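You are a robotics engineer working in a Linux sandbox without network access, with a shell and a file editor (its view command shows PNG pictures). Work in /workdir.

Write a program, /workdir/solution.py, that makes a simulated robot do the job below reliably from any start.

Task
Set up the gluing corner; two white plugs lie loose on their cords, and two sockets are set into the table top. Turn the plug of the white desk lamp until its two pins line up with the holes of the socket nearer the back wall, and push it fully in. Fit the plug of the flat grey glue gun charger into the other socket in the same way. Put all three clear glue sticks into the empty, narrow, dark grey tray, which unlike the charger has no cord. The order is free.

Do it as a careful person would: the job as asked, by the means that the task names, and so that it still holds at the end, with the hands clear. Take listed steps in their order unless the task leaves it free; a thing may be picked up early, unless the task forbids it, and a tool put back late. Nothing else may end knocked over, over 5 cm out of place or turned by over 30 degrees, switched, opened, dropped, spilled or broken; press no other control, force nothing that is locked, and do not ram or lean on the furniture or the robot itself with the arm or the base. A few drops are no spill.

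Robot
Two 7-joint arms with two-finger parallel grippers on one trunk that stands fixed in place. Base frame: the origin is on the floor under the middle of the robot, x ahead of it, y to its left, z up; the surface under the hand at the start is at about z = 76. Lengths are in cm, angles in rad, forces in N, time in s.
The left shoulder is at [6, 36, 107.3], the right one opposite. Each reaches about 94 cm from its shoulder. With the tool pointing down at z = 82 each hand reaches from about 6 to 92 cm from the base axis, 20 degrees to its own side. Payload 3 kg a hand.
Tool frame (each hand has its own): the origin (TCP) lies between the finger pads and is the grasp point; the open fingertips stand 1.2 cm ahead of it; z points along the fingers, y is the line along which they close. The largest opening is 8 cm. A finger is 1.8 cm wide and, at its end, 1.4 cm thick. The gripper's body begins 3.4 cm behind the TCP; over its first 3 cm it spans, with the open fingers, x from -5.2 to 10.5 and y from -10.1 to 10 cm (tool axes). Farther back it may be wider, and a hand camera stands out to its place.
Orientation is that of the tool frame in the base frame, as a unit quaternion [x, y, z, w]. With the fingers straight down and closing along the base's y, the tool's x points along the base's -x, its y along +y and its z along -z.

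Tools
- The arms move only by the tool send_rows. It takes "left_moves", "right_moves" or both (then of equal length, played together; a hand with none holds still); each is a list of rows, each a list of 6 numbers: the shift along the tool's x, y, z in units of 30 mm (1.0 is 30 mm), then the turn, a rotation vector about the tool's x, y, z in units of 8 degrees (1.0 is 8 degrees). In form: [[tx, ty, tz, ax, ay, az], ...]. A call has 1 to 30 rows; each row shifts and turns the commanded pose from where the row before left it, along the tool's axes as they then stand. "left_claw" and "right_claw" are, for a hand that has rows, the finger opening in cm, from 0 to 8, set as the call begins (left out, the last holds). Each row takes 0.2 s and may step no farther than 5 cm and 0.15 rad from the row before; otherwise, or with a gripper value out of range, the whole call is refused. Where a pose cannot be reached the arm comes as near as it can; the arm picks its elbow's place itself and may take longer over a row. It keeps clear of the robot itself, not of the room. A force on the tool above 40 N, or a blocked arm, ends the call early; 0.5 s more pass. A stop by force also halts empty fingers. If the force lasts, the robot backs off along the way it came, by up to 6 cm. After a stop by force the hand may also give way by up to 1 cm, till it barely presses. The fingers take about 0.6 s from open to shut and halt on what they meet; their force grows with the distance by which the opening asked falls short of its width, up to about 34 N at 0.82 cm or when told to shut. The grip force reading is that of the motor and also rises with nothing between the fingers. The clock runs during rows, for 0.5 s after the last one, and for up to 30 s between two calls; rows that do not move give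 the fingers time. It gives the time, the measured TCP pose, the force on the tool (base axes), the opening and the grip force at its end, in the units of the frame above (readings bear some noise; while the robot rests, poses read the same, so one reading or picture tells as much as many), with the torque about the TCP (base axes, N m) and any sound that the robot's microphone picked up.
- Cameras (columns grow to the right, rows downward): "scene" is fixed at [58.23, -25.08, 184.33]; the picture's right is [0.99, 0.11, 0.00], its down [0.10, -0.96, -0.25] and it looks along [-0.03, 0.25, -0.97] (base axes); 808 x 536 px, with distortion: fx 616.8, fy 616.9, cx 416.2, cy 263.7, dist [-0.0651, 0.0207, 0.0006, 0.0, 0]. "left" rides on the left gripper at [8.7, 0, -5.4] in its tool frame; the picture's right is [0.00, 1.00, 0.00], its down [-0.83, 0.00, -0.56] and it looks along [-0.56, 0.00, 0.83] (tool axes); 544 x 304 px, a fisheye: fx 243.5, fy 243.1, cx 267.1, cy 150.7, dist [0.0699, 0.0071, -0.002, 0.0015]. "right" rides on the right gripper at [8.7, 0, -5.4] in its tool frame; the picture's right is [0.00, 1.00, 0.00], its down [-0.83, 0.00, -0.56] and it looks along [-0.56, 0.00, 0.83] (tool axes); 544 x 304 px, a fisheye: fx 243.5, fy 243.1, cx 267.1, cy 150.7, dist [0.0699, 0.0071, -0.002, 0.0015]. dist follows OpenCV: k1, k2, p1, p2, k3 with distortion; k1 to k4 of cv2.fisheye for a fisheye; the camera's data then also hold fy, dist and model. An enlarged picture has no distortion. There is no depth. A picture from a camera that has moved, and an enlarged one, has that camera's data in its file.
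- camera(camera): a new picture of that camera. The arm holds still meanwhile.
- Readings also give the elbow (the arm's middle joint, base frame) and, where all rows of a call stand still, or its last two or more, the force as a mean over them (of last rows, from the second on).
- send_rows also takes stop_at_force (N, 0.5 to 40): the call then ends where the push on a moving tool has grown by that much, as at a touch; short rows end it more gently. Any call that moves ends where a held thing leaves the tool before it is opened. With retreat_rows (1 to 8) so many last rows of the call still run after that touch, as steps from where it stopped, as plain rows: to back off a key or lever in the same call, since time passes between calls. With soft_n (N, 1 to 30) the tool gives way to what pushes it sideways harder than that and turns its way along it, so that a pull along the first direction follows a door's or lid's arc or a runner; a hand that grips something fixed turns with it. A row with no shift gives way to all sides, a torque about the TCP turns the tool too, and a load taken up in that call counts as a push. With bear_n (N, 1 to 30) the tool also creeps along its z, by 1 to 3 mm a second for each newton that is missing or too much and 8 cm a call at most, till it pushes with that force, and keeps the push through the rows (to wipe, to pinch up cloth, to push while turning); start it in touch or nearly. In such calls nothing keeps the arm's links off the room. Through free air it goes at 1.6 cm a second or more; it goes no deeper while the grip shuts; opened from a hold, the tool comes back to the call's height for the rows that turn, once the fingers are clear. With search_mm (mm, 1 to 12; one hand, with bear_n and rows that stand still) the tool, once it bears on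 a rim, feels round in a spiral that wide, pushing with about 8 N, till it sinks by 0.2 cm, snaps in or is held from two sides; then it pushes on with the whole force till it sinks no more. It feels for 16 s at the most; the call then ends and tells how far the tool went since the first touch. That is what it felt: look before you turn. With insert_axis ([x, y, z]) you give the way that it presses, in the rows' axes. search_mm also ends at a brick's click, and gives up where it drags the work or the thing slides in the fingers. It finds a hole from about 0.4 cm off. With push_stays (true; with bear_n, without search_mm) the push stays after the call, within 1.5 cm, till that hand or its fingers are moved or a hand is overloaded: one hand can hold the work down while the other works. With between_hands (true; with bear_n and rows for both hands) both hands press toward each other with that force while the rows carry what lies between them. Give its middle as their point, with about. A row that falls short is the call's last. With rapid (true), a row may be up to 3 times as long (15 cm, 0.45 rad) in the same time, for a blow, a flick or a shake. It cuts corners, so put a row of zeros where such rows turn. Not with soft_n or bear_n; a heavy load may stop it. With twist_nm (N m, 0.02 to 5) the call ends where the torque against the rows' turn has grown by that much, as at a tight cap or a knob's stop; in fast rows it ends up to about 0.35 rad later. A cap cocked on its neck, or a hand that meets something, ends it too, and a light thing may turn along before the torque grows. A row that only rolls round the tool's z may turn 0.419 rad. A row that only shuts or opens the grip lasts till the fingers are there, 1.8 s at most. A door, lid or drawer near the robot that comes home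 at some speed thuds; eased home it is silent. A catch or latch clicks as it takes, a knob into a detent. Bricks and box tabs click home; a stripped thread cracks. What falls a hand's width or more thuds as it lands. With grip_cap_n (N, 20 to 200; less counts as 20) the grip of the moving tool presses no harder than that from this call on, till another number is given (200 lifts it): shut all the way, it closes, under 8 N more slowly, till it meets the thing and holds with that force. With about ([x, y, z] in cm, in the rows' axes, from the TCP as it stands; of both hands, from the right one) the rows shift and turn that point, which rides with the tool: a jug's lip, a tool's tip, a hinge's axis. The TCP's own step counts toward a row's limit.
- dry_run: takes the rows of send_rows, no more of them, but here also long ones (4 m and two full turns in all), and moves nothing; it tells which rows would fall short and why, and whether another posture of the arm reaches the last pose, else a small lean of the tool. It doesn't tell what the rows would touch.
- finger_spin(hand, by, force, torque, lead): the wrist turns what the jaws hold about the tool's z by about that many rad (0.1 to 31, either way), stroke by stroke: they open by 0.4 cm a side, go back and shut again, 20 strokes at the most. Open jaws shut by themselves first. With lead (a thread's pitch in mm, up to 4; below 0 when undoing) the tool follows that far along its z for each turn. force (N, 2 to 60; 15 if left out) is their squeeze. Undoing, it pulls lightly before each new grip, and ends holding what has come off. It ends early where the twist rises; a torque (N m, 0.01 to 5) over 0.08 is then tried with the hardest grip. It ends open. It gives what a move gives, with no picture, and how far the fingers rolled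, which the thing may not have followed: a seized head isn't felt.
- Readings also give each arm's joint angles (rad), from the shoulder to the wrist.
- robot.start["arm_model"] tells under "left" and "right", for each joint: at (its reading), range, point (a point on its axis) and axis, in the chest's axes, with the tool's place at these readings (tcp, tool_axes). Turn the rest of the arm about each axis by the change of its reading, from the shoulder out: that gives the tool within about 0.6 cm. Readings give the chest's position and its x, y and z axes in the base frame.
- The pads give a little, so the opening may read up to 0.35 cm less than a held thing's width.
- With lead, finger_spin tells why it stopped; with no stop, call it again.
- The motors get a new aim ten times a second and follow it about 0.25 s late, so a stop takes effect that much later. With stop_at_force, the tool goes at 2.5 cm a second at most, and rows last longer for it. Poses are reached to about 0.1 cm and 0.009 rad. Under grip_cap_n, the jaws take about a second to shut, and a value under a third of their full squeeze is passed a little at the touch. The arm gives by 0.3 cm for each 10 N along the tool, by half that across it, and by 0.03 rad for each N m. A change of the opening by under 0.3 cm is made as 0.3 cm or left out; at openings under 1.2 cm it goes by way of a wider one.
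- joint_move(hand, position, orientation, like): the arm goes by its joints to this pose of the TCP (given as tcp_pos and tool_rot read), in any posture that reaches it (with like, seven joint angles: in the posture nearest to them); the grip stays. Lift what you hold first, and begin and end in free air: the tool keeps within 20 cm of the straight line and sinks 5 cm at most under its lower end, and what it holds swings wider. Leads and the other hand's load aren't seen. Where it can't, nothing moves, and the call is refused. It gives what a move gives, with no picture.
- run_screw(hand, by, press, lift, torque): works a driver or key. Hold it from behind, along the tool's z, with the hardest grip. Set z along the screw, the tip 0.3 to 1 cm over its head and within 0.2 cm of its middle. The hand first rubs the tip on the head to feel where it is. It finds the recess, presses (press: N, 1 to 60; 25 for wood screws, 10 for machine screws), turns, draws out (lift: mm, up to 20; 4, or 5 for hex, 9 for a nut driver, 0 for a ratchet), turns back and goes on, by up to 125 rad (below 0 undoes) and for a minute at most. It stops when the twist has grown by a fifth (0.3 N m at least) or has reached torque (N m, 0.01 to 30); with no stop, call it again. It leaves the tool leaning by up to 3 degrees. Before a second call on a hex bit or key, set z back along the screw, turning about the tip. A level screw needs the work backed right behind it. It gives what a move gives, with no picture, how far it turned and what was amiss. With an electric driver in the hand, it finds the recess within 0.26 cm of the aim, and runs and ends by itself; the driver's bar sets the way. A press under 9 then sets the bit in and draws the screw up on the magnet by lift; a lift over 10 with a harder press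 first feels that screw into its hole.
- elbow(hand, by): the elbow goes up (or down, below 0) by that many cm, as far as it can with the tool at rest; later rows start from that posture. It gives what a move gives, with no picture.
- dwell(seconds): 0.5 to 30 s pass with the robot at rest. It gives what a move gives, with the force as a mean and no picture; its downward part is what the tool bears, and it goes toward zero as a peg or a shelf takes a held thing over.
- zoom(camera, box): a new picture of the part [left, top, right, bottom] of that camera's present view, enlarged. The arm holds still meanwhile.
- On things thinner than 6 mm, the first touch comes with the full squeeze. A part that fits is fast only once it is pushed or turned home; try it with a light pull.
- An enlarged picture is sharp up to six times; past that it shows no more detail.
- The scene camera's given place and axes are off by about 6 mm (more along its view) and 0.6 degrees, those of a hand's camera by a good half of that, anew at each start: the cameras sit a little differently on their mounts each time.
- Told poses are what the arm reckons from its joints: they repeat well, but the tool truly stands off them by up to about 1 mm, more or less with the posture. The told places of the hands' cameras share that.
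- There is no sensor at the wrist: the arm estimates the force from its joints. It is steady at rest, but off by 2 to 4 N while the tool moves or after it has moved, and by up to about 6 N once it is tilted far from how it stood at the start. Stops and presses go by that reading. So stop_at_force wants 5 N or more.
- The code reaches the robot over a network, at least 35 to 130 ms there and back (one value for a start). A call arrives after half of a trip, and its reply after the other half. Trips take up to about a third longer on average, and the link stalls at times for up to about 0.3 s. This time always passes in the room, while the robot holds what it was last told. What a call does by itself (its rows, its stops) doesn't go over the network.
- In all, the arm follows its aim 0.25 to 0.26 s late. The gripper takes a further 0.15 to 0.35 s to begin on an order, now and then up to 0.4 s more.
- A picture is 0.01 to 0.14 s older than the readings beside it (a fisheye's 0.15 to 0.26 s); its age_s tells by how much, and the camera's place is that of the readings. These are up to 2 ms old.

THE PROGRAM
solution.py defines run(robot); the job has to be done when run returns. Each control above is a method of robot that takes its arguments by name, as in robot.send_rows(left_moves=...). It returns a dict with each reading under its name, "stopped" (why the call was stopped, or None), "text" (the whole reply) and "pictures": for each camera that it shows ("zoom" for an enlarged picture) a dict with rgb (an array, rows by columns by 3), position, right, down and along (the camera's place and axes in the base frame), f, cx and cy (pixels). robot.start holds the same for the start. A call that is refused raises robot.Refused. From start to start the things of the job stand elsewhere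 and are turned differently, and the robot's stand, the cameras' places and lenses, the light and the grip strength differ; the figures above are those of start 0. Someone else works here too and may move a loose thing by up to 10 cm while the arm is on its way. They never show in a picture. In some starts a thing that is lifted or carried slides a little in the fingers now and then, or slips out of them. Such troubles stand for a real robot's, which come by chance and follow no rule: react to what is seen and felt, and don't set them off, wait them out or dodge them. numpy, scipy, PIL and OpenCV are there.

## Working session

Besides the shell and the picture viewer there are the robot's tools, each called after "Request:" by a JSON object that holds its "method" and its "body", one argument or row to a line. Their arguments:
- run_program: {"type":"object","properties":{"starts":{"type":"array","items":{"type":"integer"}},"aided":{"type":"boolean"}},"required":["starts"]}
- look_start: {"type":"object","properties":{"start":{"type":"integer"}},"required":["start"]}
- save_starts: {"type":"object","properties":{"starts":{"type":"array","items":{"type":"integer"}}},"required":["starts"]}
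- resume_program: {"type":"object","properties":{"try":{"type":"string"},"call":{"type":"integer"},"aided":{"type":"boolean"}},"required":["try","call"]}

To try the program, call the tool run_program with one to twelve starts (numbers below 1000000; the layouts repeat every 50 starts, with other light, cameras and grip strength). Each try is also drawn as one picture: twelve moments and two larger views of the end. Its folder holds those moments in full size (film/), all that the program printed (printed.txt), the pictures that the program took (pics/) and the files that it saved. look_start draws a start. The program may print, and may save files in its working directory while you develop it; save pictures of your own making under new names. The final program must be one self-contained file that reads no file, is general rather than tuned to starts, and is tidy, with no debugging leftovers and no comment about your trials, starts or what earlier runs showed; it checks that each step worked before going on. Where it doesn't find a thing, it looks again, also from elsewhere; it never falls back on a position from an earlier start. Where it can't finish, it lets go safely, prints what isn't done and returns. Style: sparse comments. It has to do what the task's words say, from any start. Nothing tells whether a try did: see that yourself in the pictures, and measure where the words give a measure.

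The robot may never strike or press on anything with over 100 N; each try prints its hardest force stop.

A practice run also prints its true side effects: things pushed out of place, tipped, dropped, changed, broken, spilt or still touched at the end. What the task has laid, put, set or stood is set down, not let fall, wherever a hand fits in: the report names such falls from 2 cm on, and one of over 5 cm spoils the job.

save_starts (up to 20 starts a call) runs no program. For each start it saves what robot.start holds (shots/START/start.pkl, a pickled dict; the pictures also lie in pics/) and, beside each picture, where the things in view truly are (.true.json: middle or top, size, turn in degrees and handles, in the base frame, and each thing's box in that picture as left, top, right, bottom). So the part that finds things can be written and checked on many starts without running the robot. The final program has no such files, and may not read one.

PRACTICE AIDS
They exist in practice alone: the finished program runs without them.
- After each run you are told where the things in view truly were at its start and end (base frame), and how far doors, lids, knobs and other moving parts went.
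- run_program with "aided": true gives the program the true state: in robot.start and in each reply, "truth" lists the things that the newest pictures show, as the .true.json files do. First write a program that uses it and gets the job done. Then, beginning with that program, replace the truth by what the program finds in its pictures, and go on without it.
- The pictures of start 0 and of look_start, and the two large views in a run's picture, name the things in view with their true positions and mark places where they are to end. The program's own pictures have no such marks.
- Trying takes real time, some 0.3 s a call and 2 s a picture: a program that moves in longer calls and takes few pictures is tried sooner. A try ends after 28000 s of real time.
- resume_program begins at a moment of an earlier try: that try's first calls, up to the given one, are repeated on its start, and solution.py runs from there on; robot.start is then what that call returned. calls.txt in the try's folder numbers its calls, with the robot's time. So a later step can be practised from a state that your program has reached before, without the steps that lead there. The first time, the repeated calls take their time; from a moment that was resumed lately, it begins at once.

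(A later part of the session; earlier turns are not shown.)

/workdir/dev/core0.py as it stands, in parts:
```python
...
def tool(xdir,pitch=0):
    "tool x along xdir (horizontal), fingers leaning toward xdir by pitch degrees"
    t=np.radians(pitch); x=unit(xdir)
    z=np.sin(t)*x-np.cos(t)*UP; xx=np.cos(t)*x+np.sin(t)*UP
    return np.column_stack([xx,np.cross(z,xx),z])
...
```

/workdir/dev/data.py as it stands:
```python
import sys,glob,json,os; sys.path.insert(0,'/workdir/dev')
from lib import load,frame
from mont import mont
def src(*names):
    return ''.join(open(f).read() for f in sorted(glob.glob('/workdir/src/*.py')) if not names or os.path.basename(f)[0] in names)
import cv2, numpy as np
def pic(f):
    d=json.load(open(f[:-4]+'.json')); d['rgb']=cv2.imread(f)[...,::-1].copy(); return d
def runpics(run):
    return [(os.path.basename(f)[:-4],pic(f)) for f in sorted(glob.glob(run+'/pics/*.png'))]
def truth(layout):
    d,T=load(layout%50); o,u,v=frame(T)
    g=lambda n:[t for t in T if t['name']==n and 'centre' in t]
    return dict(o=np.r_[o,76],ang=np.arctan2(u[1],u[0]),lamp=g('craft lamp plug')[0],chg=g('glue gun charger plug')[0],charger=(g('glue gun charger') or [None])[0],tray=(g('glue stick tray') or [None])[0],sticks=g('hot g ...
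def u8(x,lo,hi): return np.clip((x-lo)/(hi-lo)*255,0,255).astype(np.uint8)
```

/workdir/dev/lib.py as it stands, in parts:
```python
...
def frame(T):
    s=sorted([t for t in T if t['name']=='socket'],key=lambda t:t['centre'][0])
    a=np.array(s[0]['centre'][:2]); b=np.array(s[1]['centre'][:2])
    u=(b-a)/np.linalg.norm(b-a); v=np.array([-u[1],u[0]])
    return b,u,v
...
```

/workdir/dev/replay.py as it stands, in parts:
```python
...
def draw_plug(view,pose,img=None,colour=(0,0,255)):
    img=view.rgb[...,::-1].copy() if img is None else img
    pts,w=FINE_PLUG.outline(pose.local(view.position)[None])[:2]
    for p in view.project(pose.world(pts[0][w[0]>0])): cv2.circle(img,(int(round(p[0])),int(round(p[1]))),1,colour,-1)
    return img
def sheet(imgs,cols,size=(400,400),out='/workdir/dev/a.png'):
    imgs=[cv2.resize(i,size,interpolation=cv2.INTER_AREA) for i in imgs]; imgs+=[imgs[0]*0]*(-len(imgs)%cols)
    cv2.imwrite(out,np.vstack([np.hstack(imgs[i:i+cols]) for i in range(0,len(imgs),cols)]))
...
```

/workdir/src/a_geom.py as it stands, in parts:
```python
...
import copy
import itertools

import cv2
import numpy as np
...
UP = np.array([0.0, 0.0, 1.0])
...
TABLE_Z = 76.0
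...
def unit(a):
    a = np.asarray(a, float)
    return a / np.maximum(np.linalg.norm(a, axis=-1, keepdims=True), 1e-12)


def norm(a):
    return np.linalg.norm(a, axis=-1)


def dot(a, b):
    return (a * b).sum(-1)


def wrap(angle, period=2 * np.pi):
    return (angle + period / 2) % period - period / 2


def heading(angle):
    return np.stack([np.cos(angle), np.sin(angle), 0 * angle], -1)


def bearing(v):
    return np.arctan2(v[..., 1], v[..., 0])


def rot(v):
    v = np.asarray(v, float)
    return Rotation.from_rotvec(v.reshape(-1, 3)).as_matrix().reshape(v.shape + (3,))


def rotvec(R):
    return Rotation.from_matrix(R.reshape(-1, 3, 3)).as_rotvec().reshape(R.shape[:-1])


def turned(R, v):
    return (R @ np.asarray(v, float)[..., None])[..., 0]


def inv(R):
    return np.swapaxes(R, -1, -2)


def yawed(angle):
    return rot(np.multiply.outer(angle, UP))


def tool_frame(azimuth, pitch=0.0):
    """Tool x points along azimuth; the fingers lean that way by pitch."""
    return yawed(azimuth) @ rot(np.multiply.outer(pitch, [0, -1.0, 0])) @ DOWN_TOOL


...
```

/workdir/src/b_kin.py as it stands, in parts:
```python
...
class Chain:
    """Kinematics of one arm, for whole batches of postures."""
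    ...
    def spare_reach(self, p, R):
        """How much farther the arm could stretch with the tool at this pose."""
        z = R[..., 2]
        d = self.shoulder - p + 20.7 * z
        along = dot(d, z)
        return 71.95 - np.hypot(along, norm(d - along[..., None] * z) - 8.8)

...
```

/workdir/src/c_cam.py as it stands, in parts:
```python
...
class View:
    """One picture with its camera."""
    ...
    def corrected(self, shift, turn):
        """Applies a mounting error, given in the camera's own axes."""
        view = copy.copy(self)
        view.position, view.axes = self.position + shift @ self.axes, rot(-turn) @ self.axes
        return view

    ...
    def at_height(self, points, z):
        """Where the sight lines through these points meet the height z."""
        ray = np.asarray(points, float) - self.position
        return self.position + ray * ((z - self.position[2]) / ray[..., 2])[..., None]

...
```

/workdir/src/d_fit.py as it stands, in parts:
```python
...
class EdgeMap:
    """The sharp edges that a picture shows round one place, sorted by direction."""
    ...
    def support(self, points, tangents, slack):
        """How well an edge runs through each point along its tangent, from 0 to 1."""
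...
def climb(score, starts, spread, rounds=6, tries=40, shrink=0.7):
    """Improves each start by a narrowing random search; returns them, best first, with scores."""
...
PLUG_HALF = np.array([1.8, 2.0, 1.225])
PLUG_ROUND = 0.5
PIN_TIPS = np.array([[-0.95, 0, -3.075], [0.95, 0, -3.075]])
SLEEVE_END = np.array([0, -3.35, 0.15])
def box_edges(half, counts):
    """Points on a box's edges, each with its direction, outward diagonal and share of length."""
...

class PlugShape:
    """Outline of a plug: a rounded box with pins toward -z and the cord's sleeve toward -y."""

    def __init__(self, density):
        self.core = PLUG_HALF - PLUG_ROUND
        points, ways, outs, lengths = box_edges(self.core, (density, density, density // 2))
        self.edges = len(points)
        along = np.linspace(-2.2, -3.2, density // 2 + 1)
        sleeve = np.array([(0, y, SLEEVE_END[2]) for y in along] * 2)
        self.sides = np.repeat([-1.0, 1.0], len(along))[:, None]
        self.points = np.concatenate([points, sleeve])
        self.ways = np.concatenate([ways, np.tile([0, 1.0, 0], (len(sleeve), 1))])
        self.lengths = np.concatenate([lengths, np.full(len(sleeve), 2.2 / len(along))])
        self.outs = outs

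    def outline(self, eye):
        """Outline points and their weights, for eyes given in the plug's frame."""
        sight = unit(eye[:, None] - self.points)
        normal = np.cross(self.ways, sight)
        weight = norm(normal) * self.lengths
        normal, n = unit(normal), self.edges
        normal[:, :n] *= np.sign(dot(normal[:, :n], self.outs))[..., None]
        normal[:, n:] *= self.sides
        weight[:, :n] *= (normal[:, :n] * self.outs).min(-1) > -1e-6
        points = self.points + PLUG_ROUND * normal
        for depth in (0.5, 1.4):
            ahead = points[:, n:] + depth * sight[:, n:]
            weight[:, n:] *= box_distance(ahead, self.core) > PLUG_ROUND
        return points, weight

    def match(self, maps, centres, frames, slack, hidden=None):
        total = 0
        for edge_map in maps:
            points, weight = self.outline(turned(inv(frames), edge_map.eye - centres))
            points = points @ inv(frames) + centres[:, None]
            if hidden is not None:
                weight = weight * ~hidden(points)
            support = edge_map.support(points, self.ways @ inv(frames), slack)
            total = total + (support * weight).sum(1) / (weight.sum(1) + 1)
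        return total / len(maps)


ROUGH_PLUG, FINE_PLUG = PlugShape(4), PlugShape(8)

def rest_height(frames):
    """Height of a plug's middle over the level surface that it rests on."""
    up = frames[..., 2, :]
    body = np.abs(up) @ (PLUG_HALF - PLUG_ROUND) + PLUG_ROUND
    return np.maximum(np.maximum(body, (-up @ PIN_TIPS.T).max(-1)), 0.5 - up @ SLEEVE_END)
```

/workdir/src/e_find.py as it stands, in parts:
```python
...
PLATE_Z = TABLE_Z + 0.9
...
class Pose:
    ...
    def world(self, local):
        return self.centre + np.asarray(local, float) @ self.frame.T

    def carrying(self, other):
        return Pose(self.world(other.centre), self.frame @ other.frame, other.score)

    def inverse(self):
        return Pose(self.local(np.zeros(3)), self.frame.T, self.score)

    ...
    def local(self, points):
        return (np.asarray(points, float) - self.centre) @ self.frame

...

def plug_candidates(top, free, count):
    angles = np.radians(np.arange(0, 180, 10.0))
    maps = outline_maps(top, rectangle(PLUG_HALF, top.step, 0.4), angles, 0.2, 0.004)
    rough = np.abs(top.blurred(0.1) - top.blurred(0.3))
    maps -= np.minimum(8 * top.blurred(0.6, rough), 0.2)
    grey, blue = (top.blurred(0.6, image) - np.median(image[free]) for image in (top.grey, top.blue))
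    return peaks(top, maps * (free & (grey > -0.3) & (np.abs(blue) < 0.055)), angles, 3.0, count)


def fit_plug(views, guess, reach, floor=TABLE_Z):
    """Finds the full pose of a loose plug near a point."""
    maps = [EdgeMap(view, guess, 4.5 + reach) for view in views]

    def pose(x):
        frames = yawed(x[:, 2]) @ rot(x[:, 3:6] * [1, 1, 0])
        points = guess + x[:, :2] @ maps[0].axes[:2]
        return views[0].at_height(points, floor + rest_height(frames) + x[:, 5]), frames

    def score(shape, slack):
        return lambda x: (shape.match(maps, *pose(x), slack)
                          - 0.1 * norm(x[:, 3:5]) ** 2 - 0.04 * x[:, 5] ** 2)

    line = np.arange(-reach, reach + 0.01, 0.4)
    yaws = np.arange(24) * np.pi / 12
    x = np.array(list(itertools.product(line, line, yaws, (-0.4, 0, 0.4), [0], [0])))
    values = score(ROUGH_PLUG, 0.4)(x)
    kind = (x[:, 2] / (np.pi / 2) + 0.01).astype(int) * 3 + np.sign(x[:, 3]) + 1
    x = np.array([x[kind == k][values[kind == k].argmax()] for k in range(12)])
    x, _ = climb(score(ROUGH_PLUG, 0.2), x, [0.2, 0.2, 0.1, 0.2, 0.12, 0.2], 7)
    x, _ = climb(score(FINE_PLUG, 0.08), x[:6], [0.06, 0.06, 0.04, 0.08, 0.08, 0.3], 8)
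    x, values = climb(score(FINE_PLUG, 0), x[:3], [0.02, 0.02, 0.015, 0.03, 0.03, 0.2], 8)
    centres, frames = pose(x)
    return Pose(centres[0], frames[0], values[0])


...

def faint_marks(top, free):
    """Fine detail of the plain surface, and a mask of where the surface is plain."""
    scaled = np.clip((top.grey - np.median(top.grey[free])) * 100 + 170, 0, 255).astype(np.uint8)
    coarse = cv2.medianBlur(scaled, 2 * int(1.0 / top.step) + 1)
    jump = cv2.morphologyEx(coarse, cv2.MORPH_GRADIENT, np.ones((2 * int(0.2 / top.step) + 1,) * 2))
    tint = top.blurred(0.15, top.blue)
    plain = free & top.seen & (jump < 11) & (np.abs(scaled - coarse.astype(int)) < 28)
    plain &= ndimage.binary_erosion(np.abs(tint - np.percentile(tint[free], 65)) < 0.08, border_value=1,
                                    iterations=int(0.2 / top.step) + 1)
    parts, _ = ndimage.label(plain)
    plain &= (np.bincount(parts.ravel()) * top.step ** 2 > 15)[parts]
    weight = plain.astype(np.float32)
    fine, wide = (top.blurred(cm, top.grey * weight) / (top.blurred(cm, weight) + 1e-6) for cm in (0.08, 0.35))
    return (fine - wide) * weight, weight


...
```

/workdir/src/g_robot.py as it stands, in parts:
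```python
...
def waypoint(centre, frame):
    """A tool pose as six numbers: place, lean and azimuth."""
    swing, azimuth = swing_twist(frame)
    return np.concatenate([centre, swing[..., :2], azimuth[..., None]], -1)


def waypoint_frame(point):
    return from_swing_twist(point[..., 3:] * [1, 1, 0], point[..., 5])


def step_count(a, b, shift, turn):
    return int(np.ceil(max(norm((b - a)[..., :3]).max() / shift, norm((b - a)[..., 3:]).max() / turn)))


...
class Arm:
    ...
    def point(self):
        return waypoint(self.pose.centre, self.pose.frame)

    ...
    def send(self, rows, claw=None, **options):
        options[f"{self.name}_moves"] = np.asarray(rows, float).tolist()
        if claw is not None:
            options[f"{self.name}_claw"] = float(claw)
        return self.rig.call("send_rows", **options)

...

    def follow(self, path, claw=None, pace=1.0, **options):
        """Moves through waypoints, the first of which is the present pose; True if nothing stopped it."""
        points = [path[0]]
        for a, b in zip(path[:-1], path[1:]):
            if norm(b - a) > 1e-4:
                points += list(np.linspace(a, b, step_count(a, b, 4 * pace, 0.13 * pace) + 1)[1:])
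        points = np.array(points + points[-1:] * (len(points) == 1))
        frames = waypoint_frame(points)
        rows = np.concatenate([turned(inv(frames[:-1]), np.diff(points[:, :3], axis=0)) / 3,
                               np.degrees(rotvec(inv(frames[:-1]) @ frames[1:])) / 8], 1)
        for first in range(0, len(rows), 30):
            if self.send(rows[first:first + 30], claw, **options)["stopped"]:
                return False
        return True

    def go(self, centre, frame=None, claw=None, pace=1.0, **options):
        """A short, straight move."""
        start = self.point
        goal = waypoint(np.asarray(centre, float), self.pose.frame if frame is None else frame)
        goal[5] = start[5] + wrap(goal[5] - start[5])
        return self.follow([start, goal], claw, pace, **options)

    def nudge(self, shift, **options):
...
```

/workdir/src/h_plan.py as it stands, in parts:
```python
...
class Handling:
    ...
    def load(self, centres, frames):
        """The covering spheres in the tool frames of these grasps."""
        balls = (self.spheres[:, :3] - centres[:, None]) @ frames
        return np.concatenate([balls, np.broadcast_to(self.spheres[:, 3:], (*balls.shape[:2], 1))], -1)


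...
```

```bash
cd /workdir && python3 - <<'EOF'
import re
s=open('src/d_fit.py').read()
a=s.index('class PlugShape:'); b=s.index('ROUGH_PLUG, FINE_PLUG')
s=s[:a]+'''class PlugShape:
    """Outline of a plug: a rounded box with pins toward -z and the cord's sleeve toward -y."""

    def __init__(self, density):
        points, ways, self.outs, lengths = box_edges(PLUG_HALF - PLUG_ROUND, (density, density, density // 2))
        rows = [(*point, *way, length, PLUG_ROUND) for point, way, length in zip(points, ways, lengths)]
        count = density // 2 + 1
        for side in (-1, 1):
            rows += [(0, y, SLEEVE_END[2], 0, side, 0, 2.2 / count, 0.5) for y in np.linspace(-2.2, -3.2, count)]
            rows += [(x, 0, z, 0, 0, side, 1.6 / count, PIN_RADIUS)
                     for x in PIN_TIPS[:, 0] for z in np.linspace(-1.45, -2.75, count)]
        rows += [(*(tip + PIN_RADIUS * UP), 0, 0, 1, 0.8, PIN_RADIUS) for tip in PIN_TIPS]
        rows = np.array(rows)
        self.points, self.ways, self.lengths, self.radii = rows[:, :3], rows[:, 3:6], rows[:, 6], rows[:, 7:]

    def outline(self, eye):
        """Outline points, their weights and their tangents, for eyes given in the plug's frame."""
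        sight = unit(eye[:, None] - self.points)
        normal, n = np.cross(self.ways, sight), len(self.outs)
        weight = norm(normal) * self.lengths
        normal = unit(normal)
        normal[:, :n] *= np.sign(dot(normal[:, :n], self.outs))[..., None]
        weight[:, :n] *= (normal[:, :n] * self.outs).min(-1) > -1e-6
        normal[:, -2:] = np.cross(normal[:, -2:], sight[:, -2:])
        points = self.points + self.radii * normal
        planes = (np.multiply.outer((-1, 1), PLUG_HALF - 0.06)[:, None, None] - points[:, n:]) / (sight[:, n:] + 1e-9)
        weight[:, n:] *= np.maximum(planes.min(0).max(-1), 0) > planes.max(0).min(-1)
        return points, weight, np.cross(normal, sight)

    def match(self, edge_map, centres, frames, slack, floor=-np.inf):
        """How well a picture's edges follow the outline above a floor, for each pose."""
        points, weight, tangents = self.outline(turned(inv(frames), edge_map.eye - centres))
        points = points @ inv(frames) + centres[:, None]
        weight *= points[..., 2] > floor
        return (edge_map.support(points, tangents @ inv(frames), slack) * weight).sum(1) / (weight.sum(1) + 1)


'''+s[b:]
s=s.replace("PLUG_ROUND = 0.5\n","PLUG_ROUND, PIN_RADIUS = 0.5, 0.21\n")
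open('src/d_fit.py','w').write(s)

s=open('src/e_find.py').read()
a=s.index('def fit_plug('); b=s.index('def faint_marks')
s=s[:a]+'''def fit_plug(view, guess, reach, floor):
    """Finds the pose of a loose plug near a point, upright or fallen; floor gives the height under a place."""
    edge_map = EdgeMap(view, guess, 4.8 + reach)

    def pose(x):
        frames = yawed(x[:, 2]) @ rot(x[:, 3:4] * [1, 0, 0]) @ rot(x[:, 4:5] * [0, 1, 0])
        points, height = guess + x[:, :2] @ edge_map.axes[:2], rest_height(frames) + x[:, 5]
        return view.at_height(points, floor(view.at_height(points, TABLE_Z + 0.4 + height)) + height), frames

    def score(shape, slack):
        return lambda x: (shape.match(edge_map, *pose(x), slack) - 0.06 * x[:, 3] ** 2
                          - np.minimum(0.15 * x[:, 4] ** 2, 0.04) - 0.015 * np.log1p((x[:, 5] / 0.25) ** 2))

    line = np.arange(-reach, reach + 0.01, 0.4)
    yaws = np.arange(24) * np.pi / 12
    starts = []
    for lie, quarter in itertools.product(PLUG_LIES, np.split(yaws, 4)):
        x = np.array([(a, b, yaw, *lie, 0) for a in line for b in line for yaw in quarter])
        starts.append(x[score(ROUGH_PLUG, 0.4)(x).argmax()])
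    x, _ = climb(score(ROUGH_PLUG, 0.25), starts, [0.2, 0.2, 0.1, 0.2, 0.12, 0.1], 5, 30)
    x, _ = climb(score(ROUGH_PLUG, 0.15), x[:14], [0.1, 0.1, 0.06, 0.1, 0.08, 0.15], 5)
    x, _ = climb(score(FINE_PLUG, 0.08), x[:7], [0.06, 0.06, 0.04, 0.08, 0.08, 0.3], 8)
    x, values = climb(score(FINE_PLUG, 0), x[:3], [0.02, 0.02, 0.015, 0.03, 0.03, 0.15], 8)
    centres, frames = pose(x)
    return Pose(centres[0], frames[0], values[0])


def fit_held_plug(view, tool, guess, floor=-np.inf):
    """A plug's pose in the tool frame; the pads leave it free only in their own plane."""
    edge_map = EdgeMap(view, tool.world(guess.centre), 4.6)
    flush = rot(np.cross(guess.frame[:, 0], [0, np.sign(guess.frame[1, 0]), 0])) @ guess.frame

    def pose(x):
        return guess.centre * [1, 0, 1] + x[:, :3], rot(x[:, 3:]) @ flush

    def score(shape, slack):
        def value(x):
            centres, frames = pose(x)
            doubt = norm(x / [1.5, 0.2, 1.5, 0.06, 0.7, 0.06]) ** 2
            return shape.match(edge_map, tool.world(centres), tool.frame @ frames, slack, floor) - 0.03 * doubt
        return value

    line = np.arange(-1.2, 1.21, 0.15)
    pitches = np.radians(np.arange(-40, 41, 5))
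    x = np.array(list(itertools.product(line, [0], line, [0], pitches, [0])))
    values = score(ROUGH_PLUG, 0.15)(x).reshape(-1, len(pitches))
    x = x.reshape(-1, len(pitches), 6)[values.argmax(0), np.arange(len(pitches))]
    x, _ = climb(score(FINE_PLUG, 0.08), x, [0.08, 0.04, 0.08, 0.01, 0.04, 0.01], 6)
    x, values = climb(score(FINE_PLUG, 0), x[:6], [0.03, 0.02, 0.03, 0.005, 0.02, 0.005], 12, 60, 0.8)
    centres, frames = pose(x)
    return Pose(centres[0], frames[0], values[0])


'''+s[b:]
s=s.replace('''def plug_candidates(''','''# The ways a plug can lie, as its pitch and its roll about the cord.
PLUG_LIES = [(-0.45, 0), (0, 0), (0.45, 0), (0, 1.1), (0, -1.1), (0, 1.57), (0, -1.57), (0, np.pi)]


def plug_candidates(''')
open('src/e_find.py','w').write(s)
EOF
cat > dev/t_held.py <<'EOF'
from replay import *
import re
run='/workdir/runs/014_start0'
d,_=load(0); V0=View(d['pictures']['right']); tool0=Pose(d['right_tcp_pos'],Rotation.from_quat(d['right_tool_rot']).as_matrix())
place,axes=tool0.local(V0.position),V0.axes@tool0.frame
ims=[]
for i in (30,34,36,60,66,68):
    v=View(pic(f'{run}/pics/{i:03d}_zoom.png')); F=v.axes.T@axes; tool=Pose(v.position-F@place,F)
    v=v.corrected(np.array([0,.17,-.19]),np.radians([-.07,.03,-.02]))
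    g=Pose([0,1.8,.8],tool_frame(np.pi/2,np.radians(-30))).inverse()
    best=None
    for flip in (np.pi/2,-np.pi/2):
        g=Pose([0,1.8,.8],tool_frame(flip,np.radians(-30))).inverse()
        if g.centre[0]<0: break
    t=time.time(); h=fit_held_plug(v,tool,g,PLATE_Z+.1); w=tool.carrying(h)
    print(i,h.centre,round(h.score,2),w.world([0,0,-.925]),np.degrees(w.tilt).round(1),round(time.time()-t,1))
    ims.append(draw_plug(v,w))
sheet(ims,3,(520,520))
EOF
cd dev && OMP_NUM_THREADS=1 python3 t_held.py
```

```text
30 [-1.57  0.01  1.71] 0.47 [73.41  1.25 79.98] 40.7 0.6
34 [-1.25 -0.01  1.35] 0.39 [ 92.84 -15.76  81.57] 13.2 0.5
36 [-1.22  0.03  1.33] 0.52 [ 93.59 -19.97  80.84] 3.4 0.5
60 [-1.62  0.03  1.84] 0.58 [ 94.19 -20.02  78.01] 8.4 0.6
66 [-1.6   0.05  1.67] 0.5 [ 96.05 -20.11  81.48] 1.5 0.6
68 [-1.64  0.    1.71] 0.48 [ 93.97 -20.14  80.79] 3.3 0.5
```

View /workdir/dev/a.png

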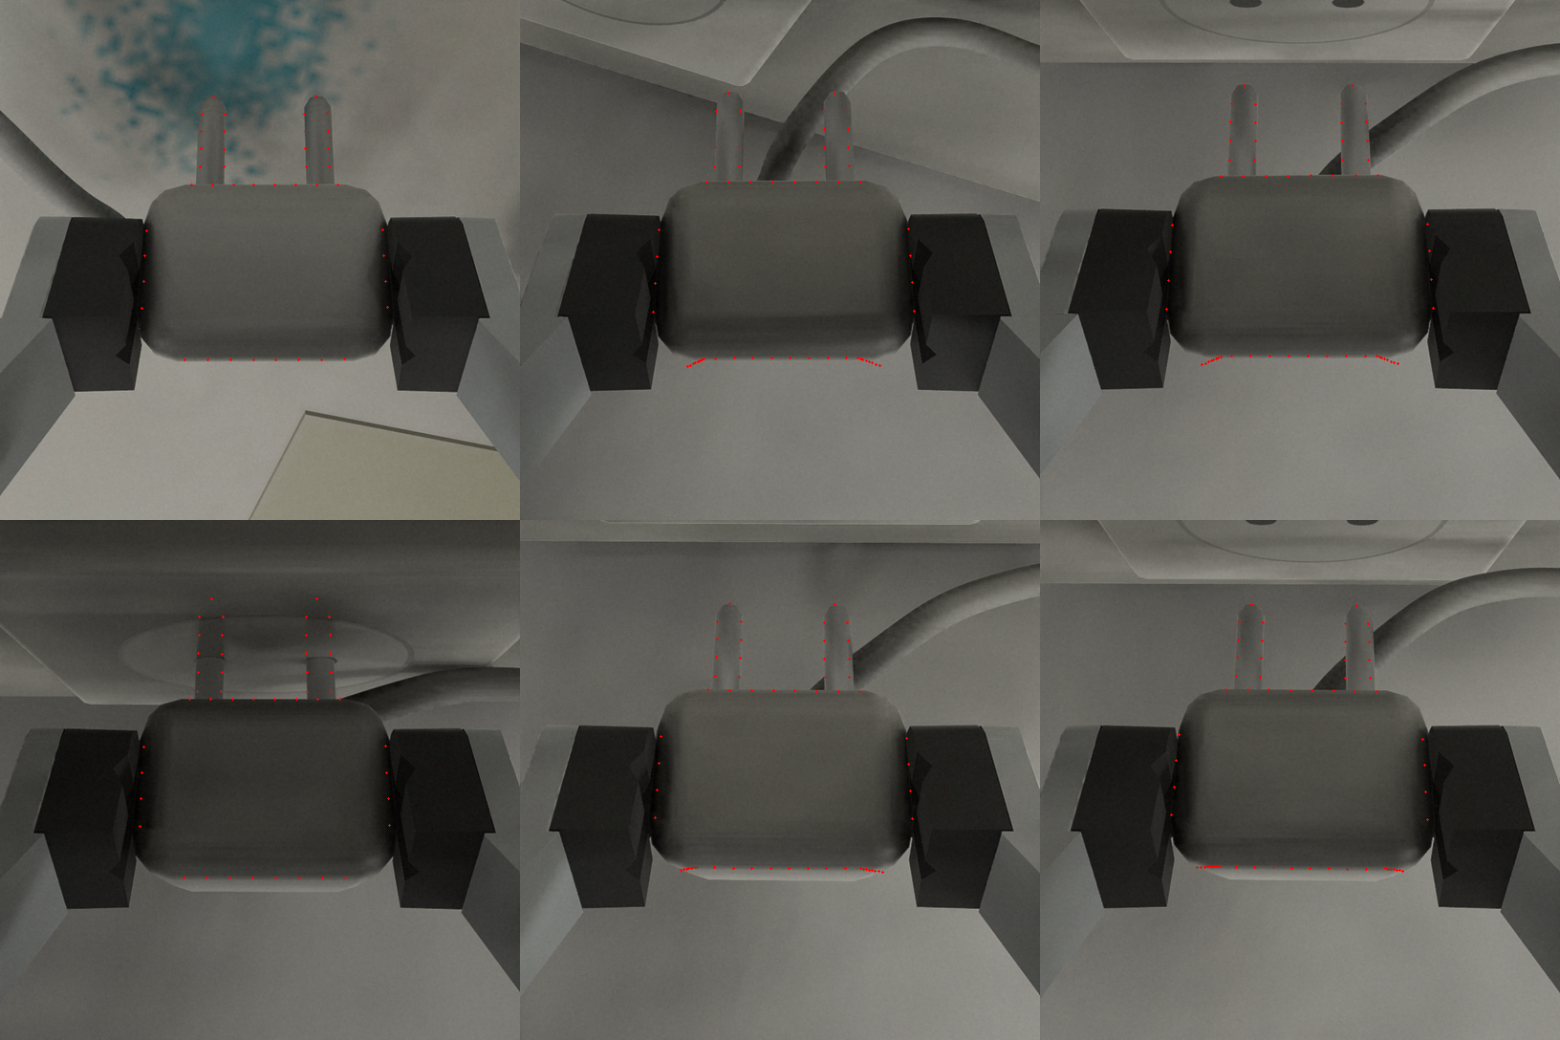

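```bash
cd /workdir && cut -c1-200 runs/014_start14/log.txt | grep -v "\] push\|park" | sed -n 7,200p
```

```text
[15 12s] boxes ((0.81 0.75) (0.64 0.34) (0.44 0.70) (0.42 0.66)) (0.41) (1.48)
[15 12s] plugs (((-34.00 8.00) 1.02 -22.50 -5.80 11.50 18.50) ((-21.00 17.00) 0.90 -2.20 -23.80 21.50 18.50))
[15 12s] windings {'lamp': 120, 'charger': 21}
[15 12s]       TRUTH craft lamp plug err [-0.36 -0.36 0.53] z 77.80 yaw err -7.72 tilt 18.00 true 36
[15 12s]       TRUTH glue gun charger plug err [-0.03 0.09 0.29] z 78.10 yaw err -0.80 tilt 7.10 true 1
[15 12s] plan right 5.86 grasp [0.00 0.60 0.80] 0.00 skew 0.00 goal [-6.18 0.00 2.04] turn 123.48
[15 12s] travel right [72.08 -5.24 87.11] 0.39
[17 25s] plug seen [0.57 0.15 -0.43] 0.44 14.68
[17 25s]       TRUTH craft lamp plug err [-0.13 -0.48 0.09] z 77.80 yaw err 178.22 tilt 14.68 true 36
[17 25s] plan right 7.41 grasp [0.00 0.60 0.80] 45.00 skew 11.00 goal [0.00 0.00 1.22] turn 297.55
[17 25s] travel right [72.26 -5.80 86.71] 0.19
[19 33s] plug seen [-0.25 -0.26 -0.38] 0.61 39.14
[19 33s]       TRUTH craft lamp plug err [-0.08 0.02 -0.12] z 77.80 yaw err 0.37 tilt 39.14 true 36
[19 33s] plan right 3.26 grasp [0.00 0.60 0.80] 39.00 skew 0.00 goal [0.00 0.00 1.22] turn 115.39
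[19 33s] travel right [72.16 -5.75 86.40] 0.23
[21 40s] plug seen [0.04 0.06 0.24] 0.50 30.09
[21 40s]       TRUTH craft lamp plug err [-0.08 -0.03 0.04] z 77.80 yaw err -0.08 tilt 30.09 true 36
[21 40s] plan right 4.23 grasp [0.00 1.20 0.80] 32.00 skew 0.00 goal [0.00 0.00 1.22] turn 115.84
[26 46s] held [0.33 -0.04 1.51] was [0.54 -0.03 1.29] [0.21 -11.40 -0.62] 0.50
[26 46s]       TRUTH craft lamp plug err [0.13 0.24 -0.08] z 80.30 yaw err -0.40 tilt 41.43 true 36
[26 46s] carry cost 1.05 0.29 turn 115.02
[26 46s] winding 103.69 seat drag 0.52
[28 53s] socket seen [-0.14 0.03 0.00] -0.02 0.77
[28 53s]       TRUTH socket err [0.03 0.04 1.10] z 75.80
[29 53s] held [0.36 0.03 1.54] was [0.33 -0.04 1.51] [-0.12 1.03 0.09] 0.53
[29 53s]       TRUTH craft lamp plug err [-0.11 0.00 -0.22] z 82.30 yaw err 0.45 tilt 1.12 true 5
[31 55s] held [0.18 0.01 1.55] was [0.36 0.03 1.54] [0.22 11.46 -0.92] 0.44
[31 55s]       TRUTH craft lamp plug err [-0.09 0.01 -0.29] z 80.80 yaw err 0.84 tilt 11.47 true 4
[35 61s] touch 0.57 [3.28 -2.55 3.53]
[42 71s]    text: heard: snap
[45 74s] held [0.58 -0.04 1.37] was [0.18 0.01 1.55] [0.64 0.54 1.59] 0.56
[45 74s]       TRUTH craft lamp plug err [0.03 0.01 -0.16] z 77.20 yaw err -0.00 tilt 1.79 true 1
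[45 74s] end 2.01 [-2.20 -1.01 3.56] True
[56 84s] boxes ((0.80 0.77) (0.65 0.36) (0.43 0.68) (0.43 0.68) (0.31 0.30)) (0.38) (1.51 0.74)
[56 84s] plugs (((-34.00 8.00) 1.02 -22.50 -5.90 11.50 18.50) ((-1.00 -0.00) 0.93 -5.30 -23.00 21.50 19.50) ((3.00 -6.00) 0.70 -28.80 -28.80 21.50 17.50) ((0.00 24.00) 0.59 -31.50 -31.50 7.50 8.00))
[56 84s] windings {'lamp': 100, 'charger': 19}
[56 84s]       TRUTH craft lamp plug err [-0.53 -0.04 0.90] z 77.20 yaw err -0.12 tilt 10.92 true 0
[56 84s]       TRUTH glue gun charger plug err [-0.04 0.09 0.32] z 78.10 yaw err -0.67 tilt 6.78 true 1
[56 84s] plan right 1.02 grasp [0.00 0.00 0.80] 0.00 skew 0.00 goal [-19.50 -0.00 1.22] turn 112.44
[56 84s] travel right [59.84 -14.56 87.13] 0.28
[58 100s] plug seen [0.26 0.11 -0.31] 0.59 3.46
[58 100s]       TRUTH glue gun charger plug err [0.09 0.13 0.01] z 78.10 yaw err -0.30 tilt 3.46 true 1
[58 100s] plan right 0.77 grasp [0.00 0.00 0.80] 0.00 skew 0.00 goal [-19.50 -0.00 1.22] turn 112.06
[63 106s] held [-0.14 0.01 0.89] was [-0.06 0.03 0.86] [-0.99 -2.74 -0.17] 0.39
[63 106s]       TRUTH glue gun charger plug err [0.04 0.18 -0.07] z 80.60 yaw err -0.27 tilt 1.27 true 1
[63 106s] carry cost 0.38 0.28 turn 111.99
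[63 106s] winding -41.95 seat drag 0
[65 113s] socket seen [-0.06 0.03 0.00] 0.17 0.75
[65 113s]       TRUTH socket err [0.12 0.04 1.10] z 75.80
[66 113s] held [-0.11 0.01 0.95] was [-0.14 0.01 0.89] [0.82 2.08 -0.17] 0.48
[66 113s]       TRUTH glue gun charger plug err [-0.19 0.02 -0.17] z 82.40 yaw err 1.32 tilt 2.33 true 1
[68 115s] held [-0.15 0.01 0.92] was [-0.11 0.01 0.95] [-0.07 -0.61 0.02] 0.48
[68 115s]       TRUTH glue gun charger plug err [-0.24 0.06 -0.12] z 80.70 yaw err 0.48 tilt 0.59 true 3
[71 119s]    stopped: stopped in row 4 (right hand): the force on the tool changed by as much as was asked; the commanded pose now l
[71 119s] touch 0.70 [-1.72 -1.88 -0.41]
[77 128s]    text: heard: snap
[80 131s] held [-0.02 -0.02 0.90] was [-0.15 0.01 0.92] [0.24 -4.11 0.06] 0.49
[80 131s]       TRUTH glue gun charger plug err [-0.18 0.04 -0.06] z 77.20 yaw err -0.00 tilt 3.36 true 1
[80 131s] end 1.91 [3.36 1.99 1.62] True
[90 141s] boxes ((0.80 0.76) (0.66 0.29) (0.43 0.68) (0.43 0.68) (0.30 0.21)) (0.39) (1.49 0.74)
[90 141s] plugs (((-1.00 -0.00) 0.93 -4.80 -23.00 22.00 19.50) ((-20.00 -0.00) 0.79 -26.40 -8.20 17.00 18.00) ((3.00 -6.00) 0.71 -28.50 -28.50 21.50 4.50) ((0.00 24.00) 0.59 -31.40 -31.40 7.00 7.00))
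[90 141s] windings {'lamp': 103, 'charger': 2}
[90 141s]       TRUTH craft lamp plug err [-0.54 -0.04 0.91] z 77.20 yaw err -0.07 tilt 10.62 true 0
[90 141s]       TRUTH glue gun charger plug err [-0.28 -0.06 0.86] z 77.20 yaw err -1.60 tilt 9.22 true 1
[92 141s] sticks (((-30.00 6.20) 1.00) ((-19.00 -4.40) 0.09) ((-67.70 48.10) 1.00) ((-67.50 22.10) 1.00) ((-4.60 0.20) 0.26) ((-60.50 1.10) 1.00) ((-15.00 0.80) 0.85) ((-54.30 58.10) -1.04))
[92 141s] SETBACK no grasp was found
[99 141s] boxes ((0.80 0.77) (0.66 0.28) (0.43 0.68) (0.43 0.68) (0.30 0.24)) (0.39) (1.49 0.68)
[99 141s] plugs (((-1.00 -0.00) 0.93 -5.20 -23.00 22.00 19.50) ((-20.00 -0.00) 0.80 -26.30 -7.50 18.00 17.50) ((3.00 -6.00) 0.70 -28.70 -28.70 21.50 4.50) ((0.00 24.00) 0.62 -30.90 -30.90 7.00 7.00))
[99 141s] windings {'lamp': 102, 'charger': -7}
[99 141s]       TRUTH craft lamp plug err [-0.52 -0.04 0.90] z 77.20 yaw err -0.01 tilt 10.59 true 0
[99 141s]       TRUTH glue gun charger plug err [-0.68 -0.02 1.01] z 77.20 yaw err -0.87 tilt 10.54 true 1
[101 141s] sticks (((-30.00 6.20) 1.00) ((-4.50 0.40) 0.28) ((-67.70 48.10) 1.00) ((-67.50 22.10) 1.00) ((-19.10 -4.50) 0.14) ((-15.10 0.80) 1.00) ((-60.50 1.10) 1.00) ((-58.00 26.60) 0.16))
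[101 141s] SETBACK no grasp was found
[108 141s] boxes ((0.80 0.75) (0.66 0.29) (0.43 0.68) (0.42 0.69) (0.30 0.24)) (0.38) (1.50 0.73)
[108 141s] plugs (((-1.00 -0.00) 0.94 -4.80 -22.80 21.50 19.50) ((-20.00 -0.00) 0.80 -26.30 -8.30 17.00 17.50) ((3.00 -6.00) 0.69 -29.00 -29.00 21.50 4.50) ((0.00 24.00) 0.60 -31.20 -31.20 7.00 7.00))
[108 141s] windings {'lamp': 100, 'charger': 2}
[108 141s]       TRUTH craft lamp plug err [-0.54 -0.04 0.91] z 77.20 yaw err -0.05 tilt 10.87 true 0
[108 141s]       TRUTH glue gun charger plug err [-0.23 -0.05 0.94] z 77.20 yaw err -1.70 tilt 14.41 true 1
[110 141s] sticks (((-30.00 6.20) 0.79) ((-67.60 48.10) 1.00) ((-67.50 22.10) 1.00) ((-19.00 -4.40) 0.06) ((-60.50 1.10) 1.00) ((-15.00 0.80) 0.96) ((-55.90 26.30) -0.26) ((-4.60 -0.10) 0.24))
[110 141s] plan left 2.21 grasp [-2.00 0.00 1.27] 42.00 skew 0.00 goal [-57.52 30.70 -0.20] turn 30.30
[110 141s] travel left [26.35 23.14 84.62] 0.25
[112 186s] calibrate left [0.08 -0.04 -0.28] [-0.13 0.09 0.30] 0.80
[113 186s] sticks (((-60.30 41.20) -0.39) ((-67.30 47.60) 0.98) ((-64.60 38.80) 0.43))
[113 186s]       TRUTH hot glue stick err [0.07 -0.08 0.05] z 76.30 yaw err -0.15 tilt 0.00 true 0
[113 186s] plan left 1.58 grasp [0.00 0.00 1.27] 42.00 skew 0.00 goal [-57.52 30.70 -0.20] turn 30.30
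[116 192s] stick gap 0.55
[116 192s] carry cost 0.03 0.21 turn 30.30
[118 194s] tray [0.11 -0.13 0.00] 0.29 0.55
[118 194s]       TRUTH glue stick tray err [0.01 0.00 0.10] z 76.90 yaw err 0.31 tilt 0.00 true 0
[125 201s] plan left 1.39 grasp [0.00 0.00 1.27] 30.00 skew 0.00 goal [-57.52 29.77 0.55] turn 69.31
[125 201s] travel left [25.60 -1.67 84.62] 0.21
[127 206s] sticks (((-67.10 21.80) 1.00) ((-56.60 25.60) -0.38) ((-64.50 31.80) -0.07))
[127 206s]       TRUTH hot glue stick err [0.24 -0.18 0.05] z 76.30 yaw err 0.00 tilt 0.00 true 0
[127 206s] plan left 1.19 grasp [0.00 0.00 1.27] 30.00 skew 0.00 goal [-57.52 29.77 0.55] turn 69.31
[130 212s] stick gap 0.55
[130 212s] carry cost 0.15 0.19 turn 69.31
[132 216s] tray [0.07 -0.11 0.00] 0.38 0.55
[132 216s]       TRUTH glue stick tray err [0.08 -0.11 0.10] z 76.90 yaw err 0.05 tilt 0.00 true 0
[139 222s] plan left 1.40 grasp [0.00 0.00 1.27] 30.00 skew 0.00 goal [-57.39 30.05 0.55] turn -45.95
[139 222s] travel left [33.23 -22.43 84.62] 0.26
[141 227s] sticks (((-60.00 1.00) 1.00) ((-52.40 -1.80) 0.14) ((-72.00 3.30) 0.18))
[141 227s]       TRUTH hot glue stick err [0.42 -0.13 0.05] z 76.30 yaw err 0.86 tilt 0.00 true 0
[141 227s] plan left 1.15 grasp [0.00 0.00 1.27] 30.00 skew 0.00 goal [-57.39 30.05 0.55] turn -46.81
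[144 232s] stick gap 0.55
[144 232s] carry cost 0.07 0.25 turn -46.81
[146 235s] tray [-0.01 0.04 0.00] 0.33 0.55
[146 235s]       TRUTH glue stick tray err [0.07 -0.07 0.10] z 76.90 yaw err 0.36 tilt 0.00 true 0
[161 245s] boxes ((0.80 0.75) (0.66 0.28) (0.43 0.71) (0.42 0.72) (0.30 0.22)) (0.39) (1.50 0.79)
[161 245s] plugs (((-1.00 -0.00) 0.94 -4.40 -22.80 22.00 19.50) ((-19.00 -0.00) 0.80 -26.20 -7.90 18.00 17.50) ((3.00 -6.00) 0.70 -28.80 -28.80 21.50 4.50) ((0.00 24.00) 0.61 -31.10 -31.10 8.00 8.00))
[161 245s] windings {'lamp': 102, 'charger': -6}
[161 245s]       TRUTH craft lamp plug err [-0.52 -0.04 0.88] z 77.20 yaw err 0.12 tilt 10.66 true 0
[161 245s]       TRUTH glue gun charger plug err [0.66 0.04 0.86] z 77.20 yaw err -0.36 tilt 21.37 true 1
```

```bash
cd /workdir && python3 - <<'EOF'
s=open('src/g_robot.py').read()
a=s.index('    def follow(self'); b=s.index('    def go(self')
s=s[:a]+'''    def follow(self, path, claw=None, pace=1.0, **options):
        """Moves through waypoints, the first of which is the present pose; True if nothing stopped it."""
        points = [path[0]]
        for a, b in zip(path[:-1], path[1:]):
            if norm(b - a) > 1e-4:
                points += list(np.linspace(a, b, step_count(a, b, 4 * pace, 0.13 * pace) + 1)[1:])
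        points = np.array(points + points[-1:] * (len(points) == 1))
        frames = waypoint_frame(points[:31])
        rows = np.concatenate([turned(inv(frames[:-1]), np.diff(points[:31, :3], axis=0)) / 3,
                               np.degrees(rotvec(inv(frames[:-1]) @ frames[1:])) / 8], 1)
        reply = self.send(rows, claw, **options)
        if reply["stopped"]:
            return False
        short = re.search(r"out of reach.*?row (\\d+)", reply["text"])
        rest = points[int(short[1]) if short else len(rows):].copy()
        if short:
            rest[0] = near_turn(self.point, rest[0])
        return len(rest) == 1 or self.follow(rest, claw, pace, **options)

'''+s[b:]
s=s.replace('''        start = self.point
        goal = waypoint(np.asarray(centre, float), self.pose.frame if frame is None else frame)
        goal[5] = start[5] + wrap(goal[5] - start[5])
        return self.follow([start, goal], claw, pace, **options)
''','''        goal = waypoint(np.asarray(centre, float), self.pose.frame if frame is None else frame)
        return self.follow([self.point, near_turn(goal, self.point)], claw, pace, **options)
''')
s=s.replace('''def step_count(''','''def near_turn(point, other):
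    """The same waypoint, its azimuth counted within half a turn of another's."""
    return np.r_[point[:5], other[5] + wrap(point[5] - other[5])]


def step_count(''')
open('src/g_robot.py','w').write(s)
s=open('src/a_geom.py').read()
s=s.replace("import itertools\n","import itertools\nimport re\n")
open('src/a_geom.py','w').write(s)
EOF
cat dev/t_plan.py; python3 - <<'EOF'
import sys; sys.path.insert(0,'/workdir/dev')
from replay import *
for L in range(50):
    T=truth(L); d=T['start']
    ch=Chain(d['arm_model']['right'],np.array(d['chest position']))
    o=T['o']+[0,0,.9+1.225+.8]; u=heading(T['ang'])
    rad=np.degrees(wrap(bearing(o-ch.shoulder)-T['ang']))
    row=[ch.spare_reach(o,tool_frame(T['ang'],np.radians(l))) for l in (20,30,39,45,51)]
    if row[2]<1.5: print(L,round(rad),np.round(row,1))
EOF
```

```text
import sys; sys.path.insert(0,'/workdir/dev')
from data import *
import time
exec(src())
def note(*a): pass
def check(*a): pass
def note_call(*a): pass
class FR:
    def __init__(s,d): s.start=d
def one(i):
    T=truth(i); J=Job(FR(T['start'])); table=Pose(T['o']+[0,0,.9],yawed(T['ang'])); S=J.scene=Scene(table)
    S.plugs={n:Pose(np.r_[T[k]['centre'][:2],79.05],yawed(np.radians(T[k]['yaw']))) for n,k in (('lamp','lamp'),('charger','chg'))}
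    S.devices['lamp']=Pose(table.world([-3,25,-.9]),table.frame@yawed(np.pi))
    if T['charger']: S.devices['charger']=Pose(T['charger']['centre'],yawed(np.radians(T['charger']['yaw'])))
    out=[]; t=time.time(); arm=J.rig.arms[0]
    for n in PLUGS:
        S.windings[n]=0; B=S.blocks(n+' plug'); P=S.plugs[n]
        pl=J.plan_plug(B,n,P)
        out.append('NONE' if not pl else '%.1f pitch %d off %.1f turn %d W %d>%d drag %.0f %s'%(pl.cost,np.degrees(np.arcsin(pl.grasp.frame[2,0])),pl.grasp.centre[1],np.degrees(pl.goal.turn),np.degrees(S.winding(n,P)),np.degrees(S.winding(n,P,pl.goal)),S.drag(n,pl.goal),('PIVOT' if pl.goal.seat else '')+(' FETCH %s'%table.local(pl.goal.centre)[:2].round() if pl.handling is PLUG_CORNERS else '')+(' skew %d'%np.degrees(pl.skew) if pl.skew else '')))
    return '%d %s %.0fs'%(i,' | '.join(out),time.time()-t)
from multiprocessing import Pool
with Pool(2) as p:
    for r in p.imap(one,list(map(int,sys.argv[1:])) or range(50)): print(r)
0 12 [-3.1 -1.1  0.1  0.5  0.7]
1 42 [-3.4 -1.8 -0.7 -0.2  0.2]
4 6 [-3.8 -1.8 -0.6 -0.2 -0.1]
5 10 [-4.2 -2.1 -0.9 -0.5 -0.4]
10 5 [-4.4 -2.3 -1.1 -0.7 -0.6]
12 12 [-4.1 -2.1 -0.9 -0.4 -0.3]
14 8 [-2.5 -0.4  0.7  1.2  1.3]
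20 6 [-3.2 -1.2 -0.   0.4  0.5]
29 7 [-4.7 -2.6 -1.4 -1.  -0.9]
30 14 [-3.  -1.   0.2  0.6  0.8]
31 9 [-2.3 -0.3  0.9  1.3  1.4]
32 15 [-3.5 -1.5 -0.3  0.2  0.4]
34 43 [-1.7 -0.1  0.9  1.4  1.8]
40 9 [-3.6 -1.6 -0.4  0.1  0.2]
42 13 [-2.8 -0.8  0.4  0.8  1. ]
43 13 [-3.8 -1.8 -0.6 -0.1  0.1]
46 6 [-4.2 -2.1 -1.  -0.5 -0.4]
49 8 [-5.  -2.9 -1.7 -1.3 -1.2]
```

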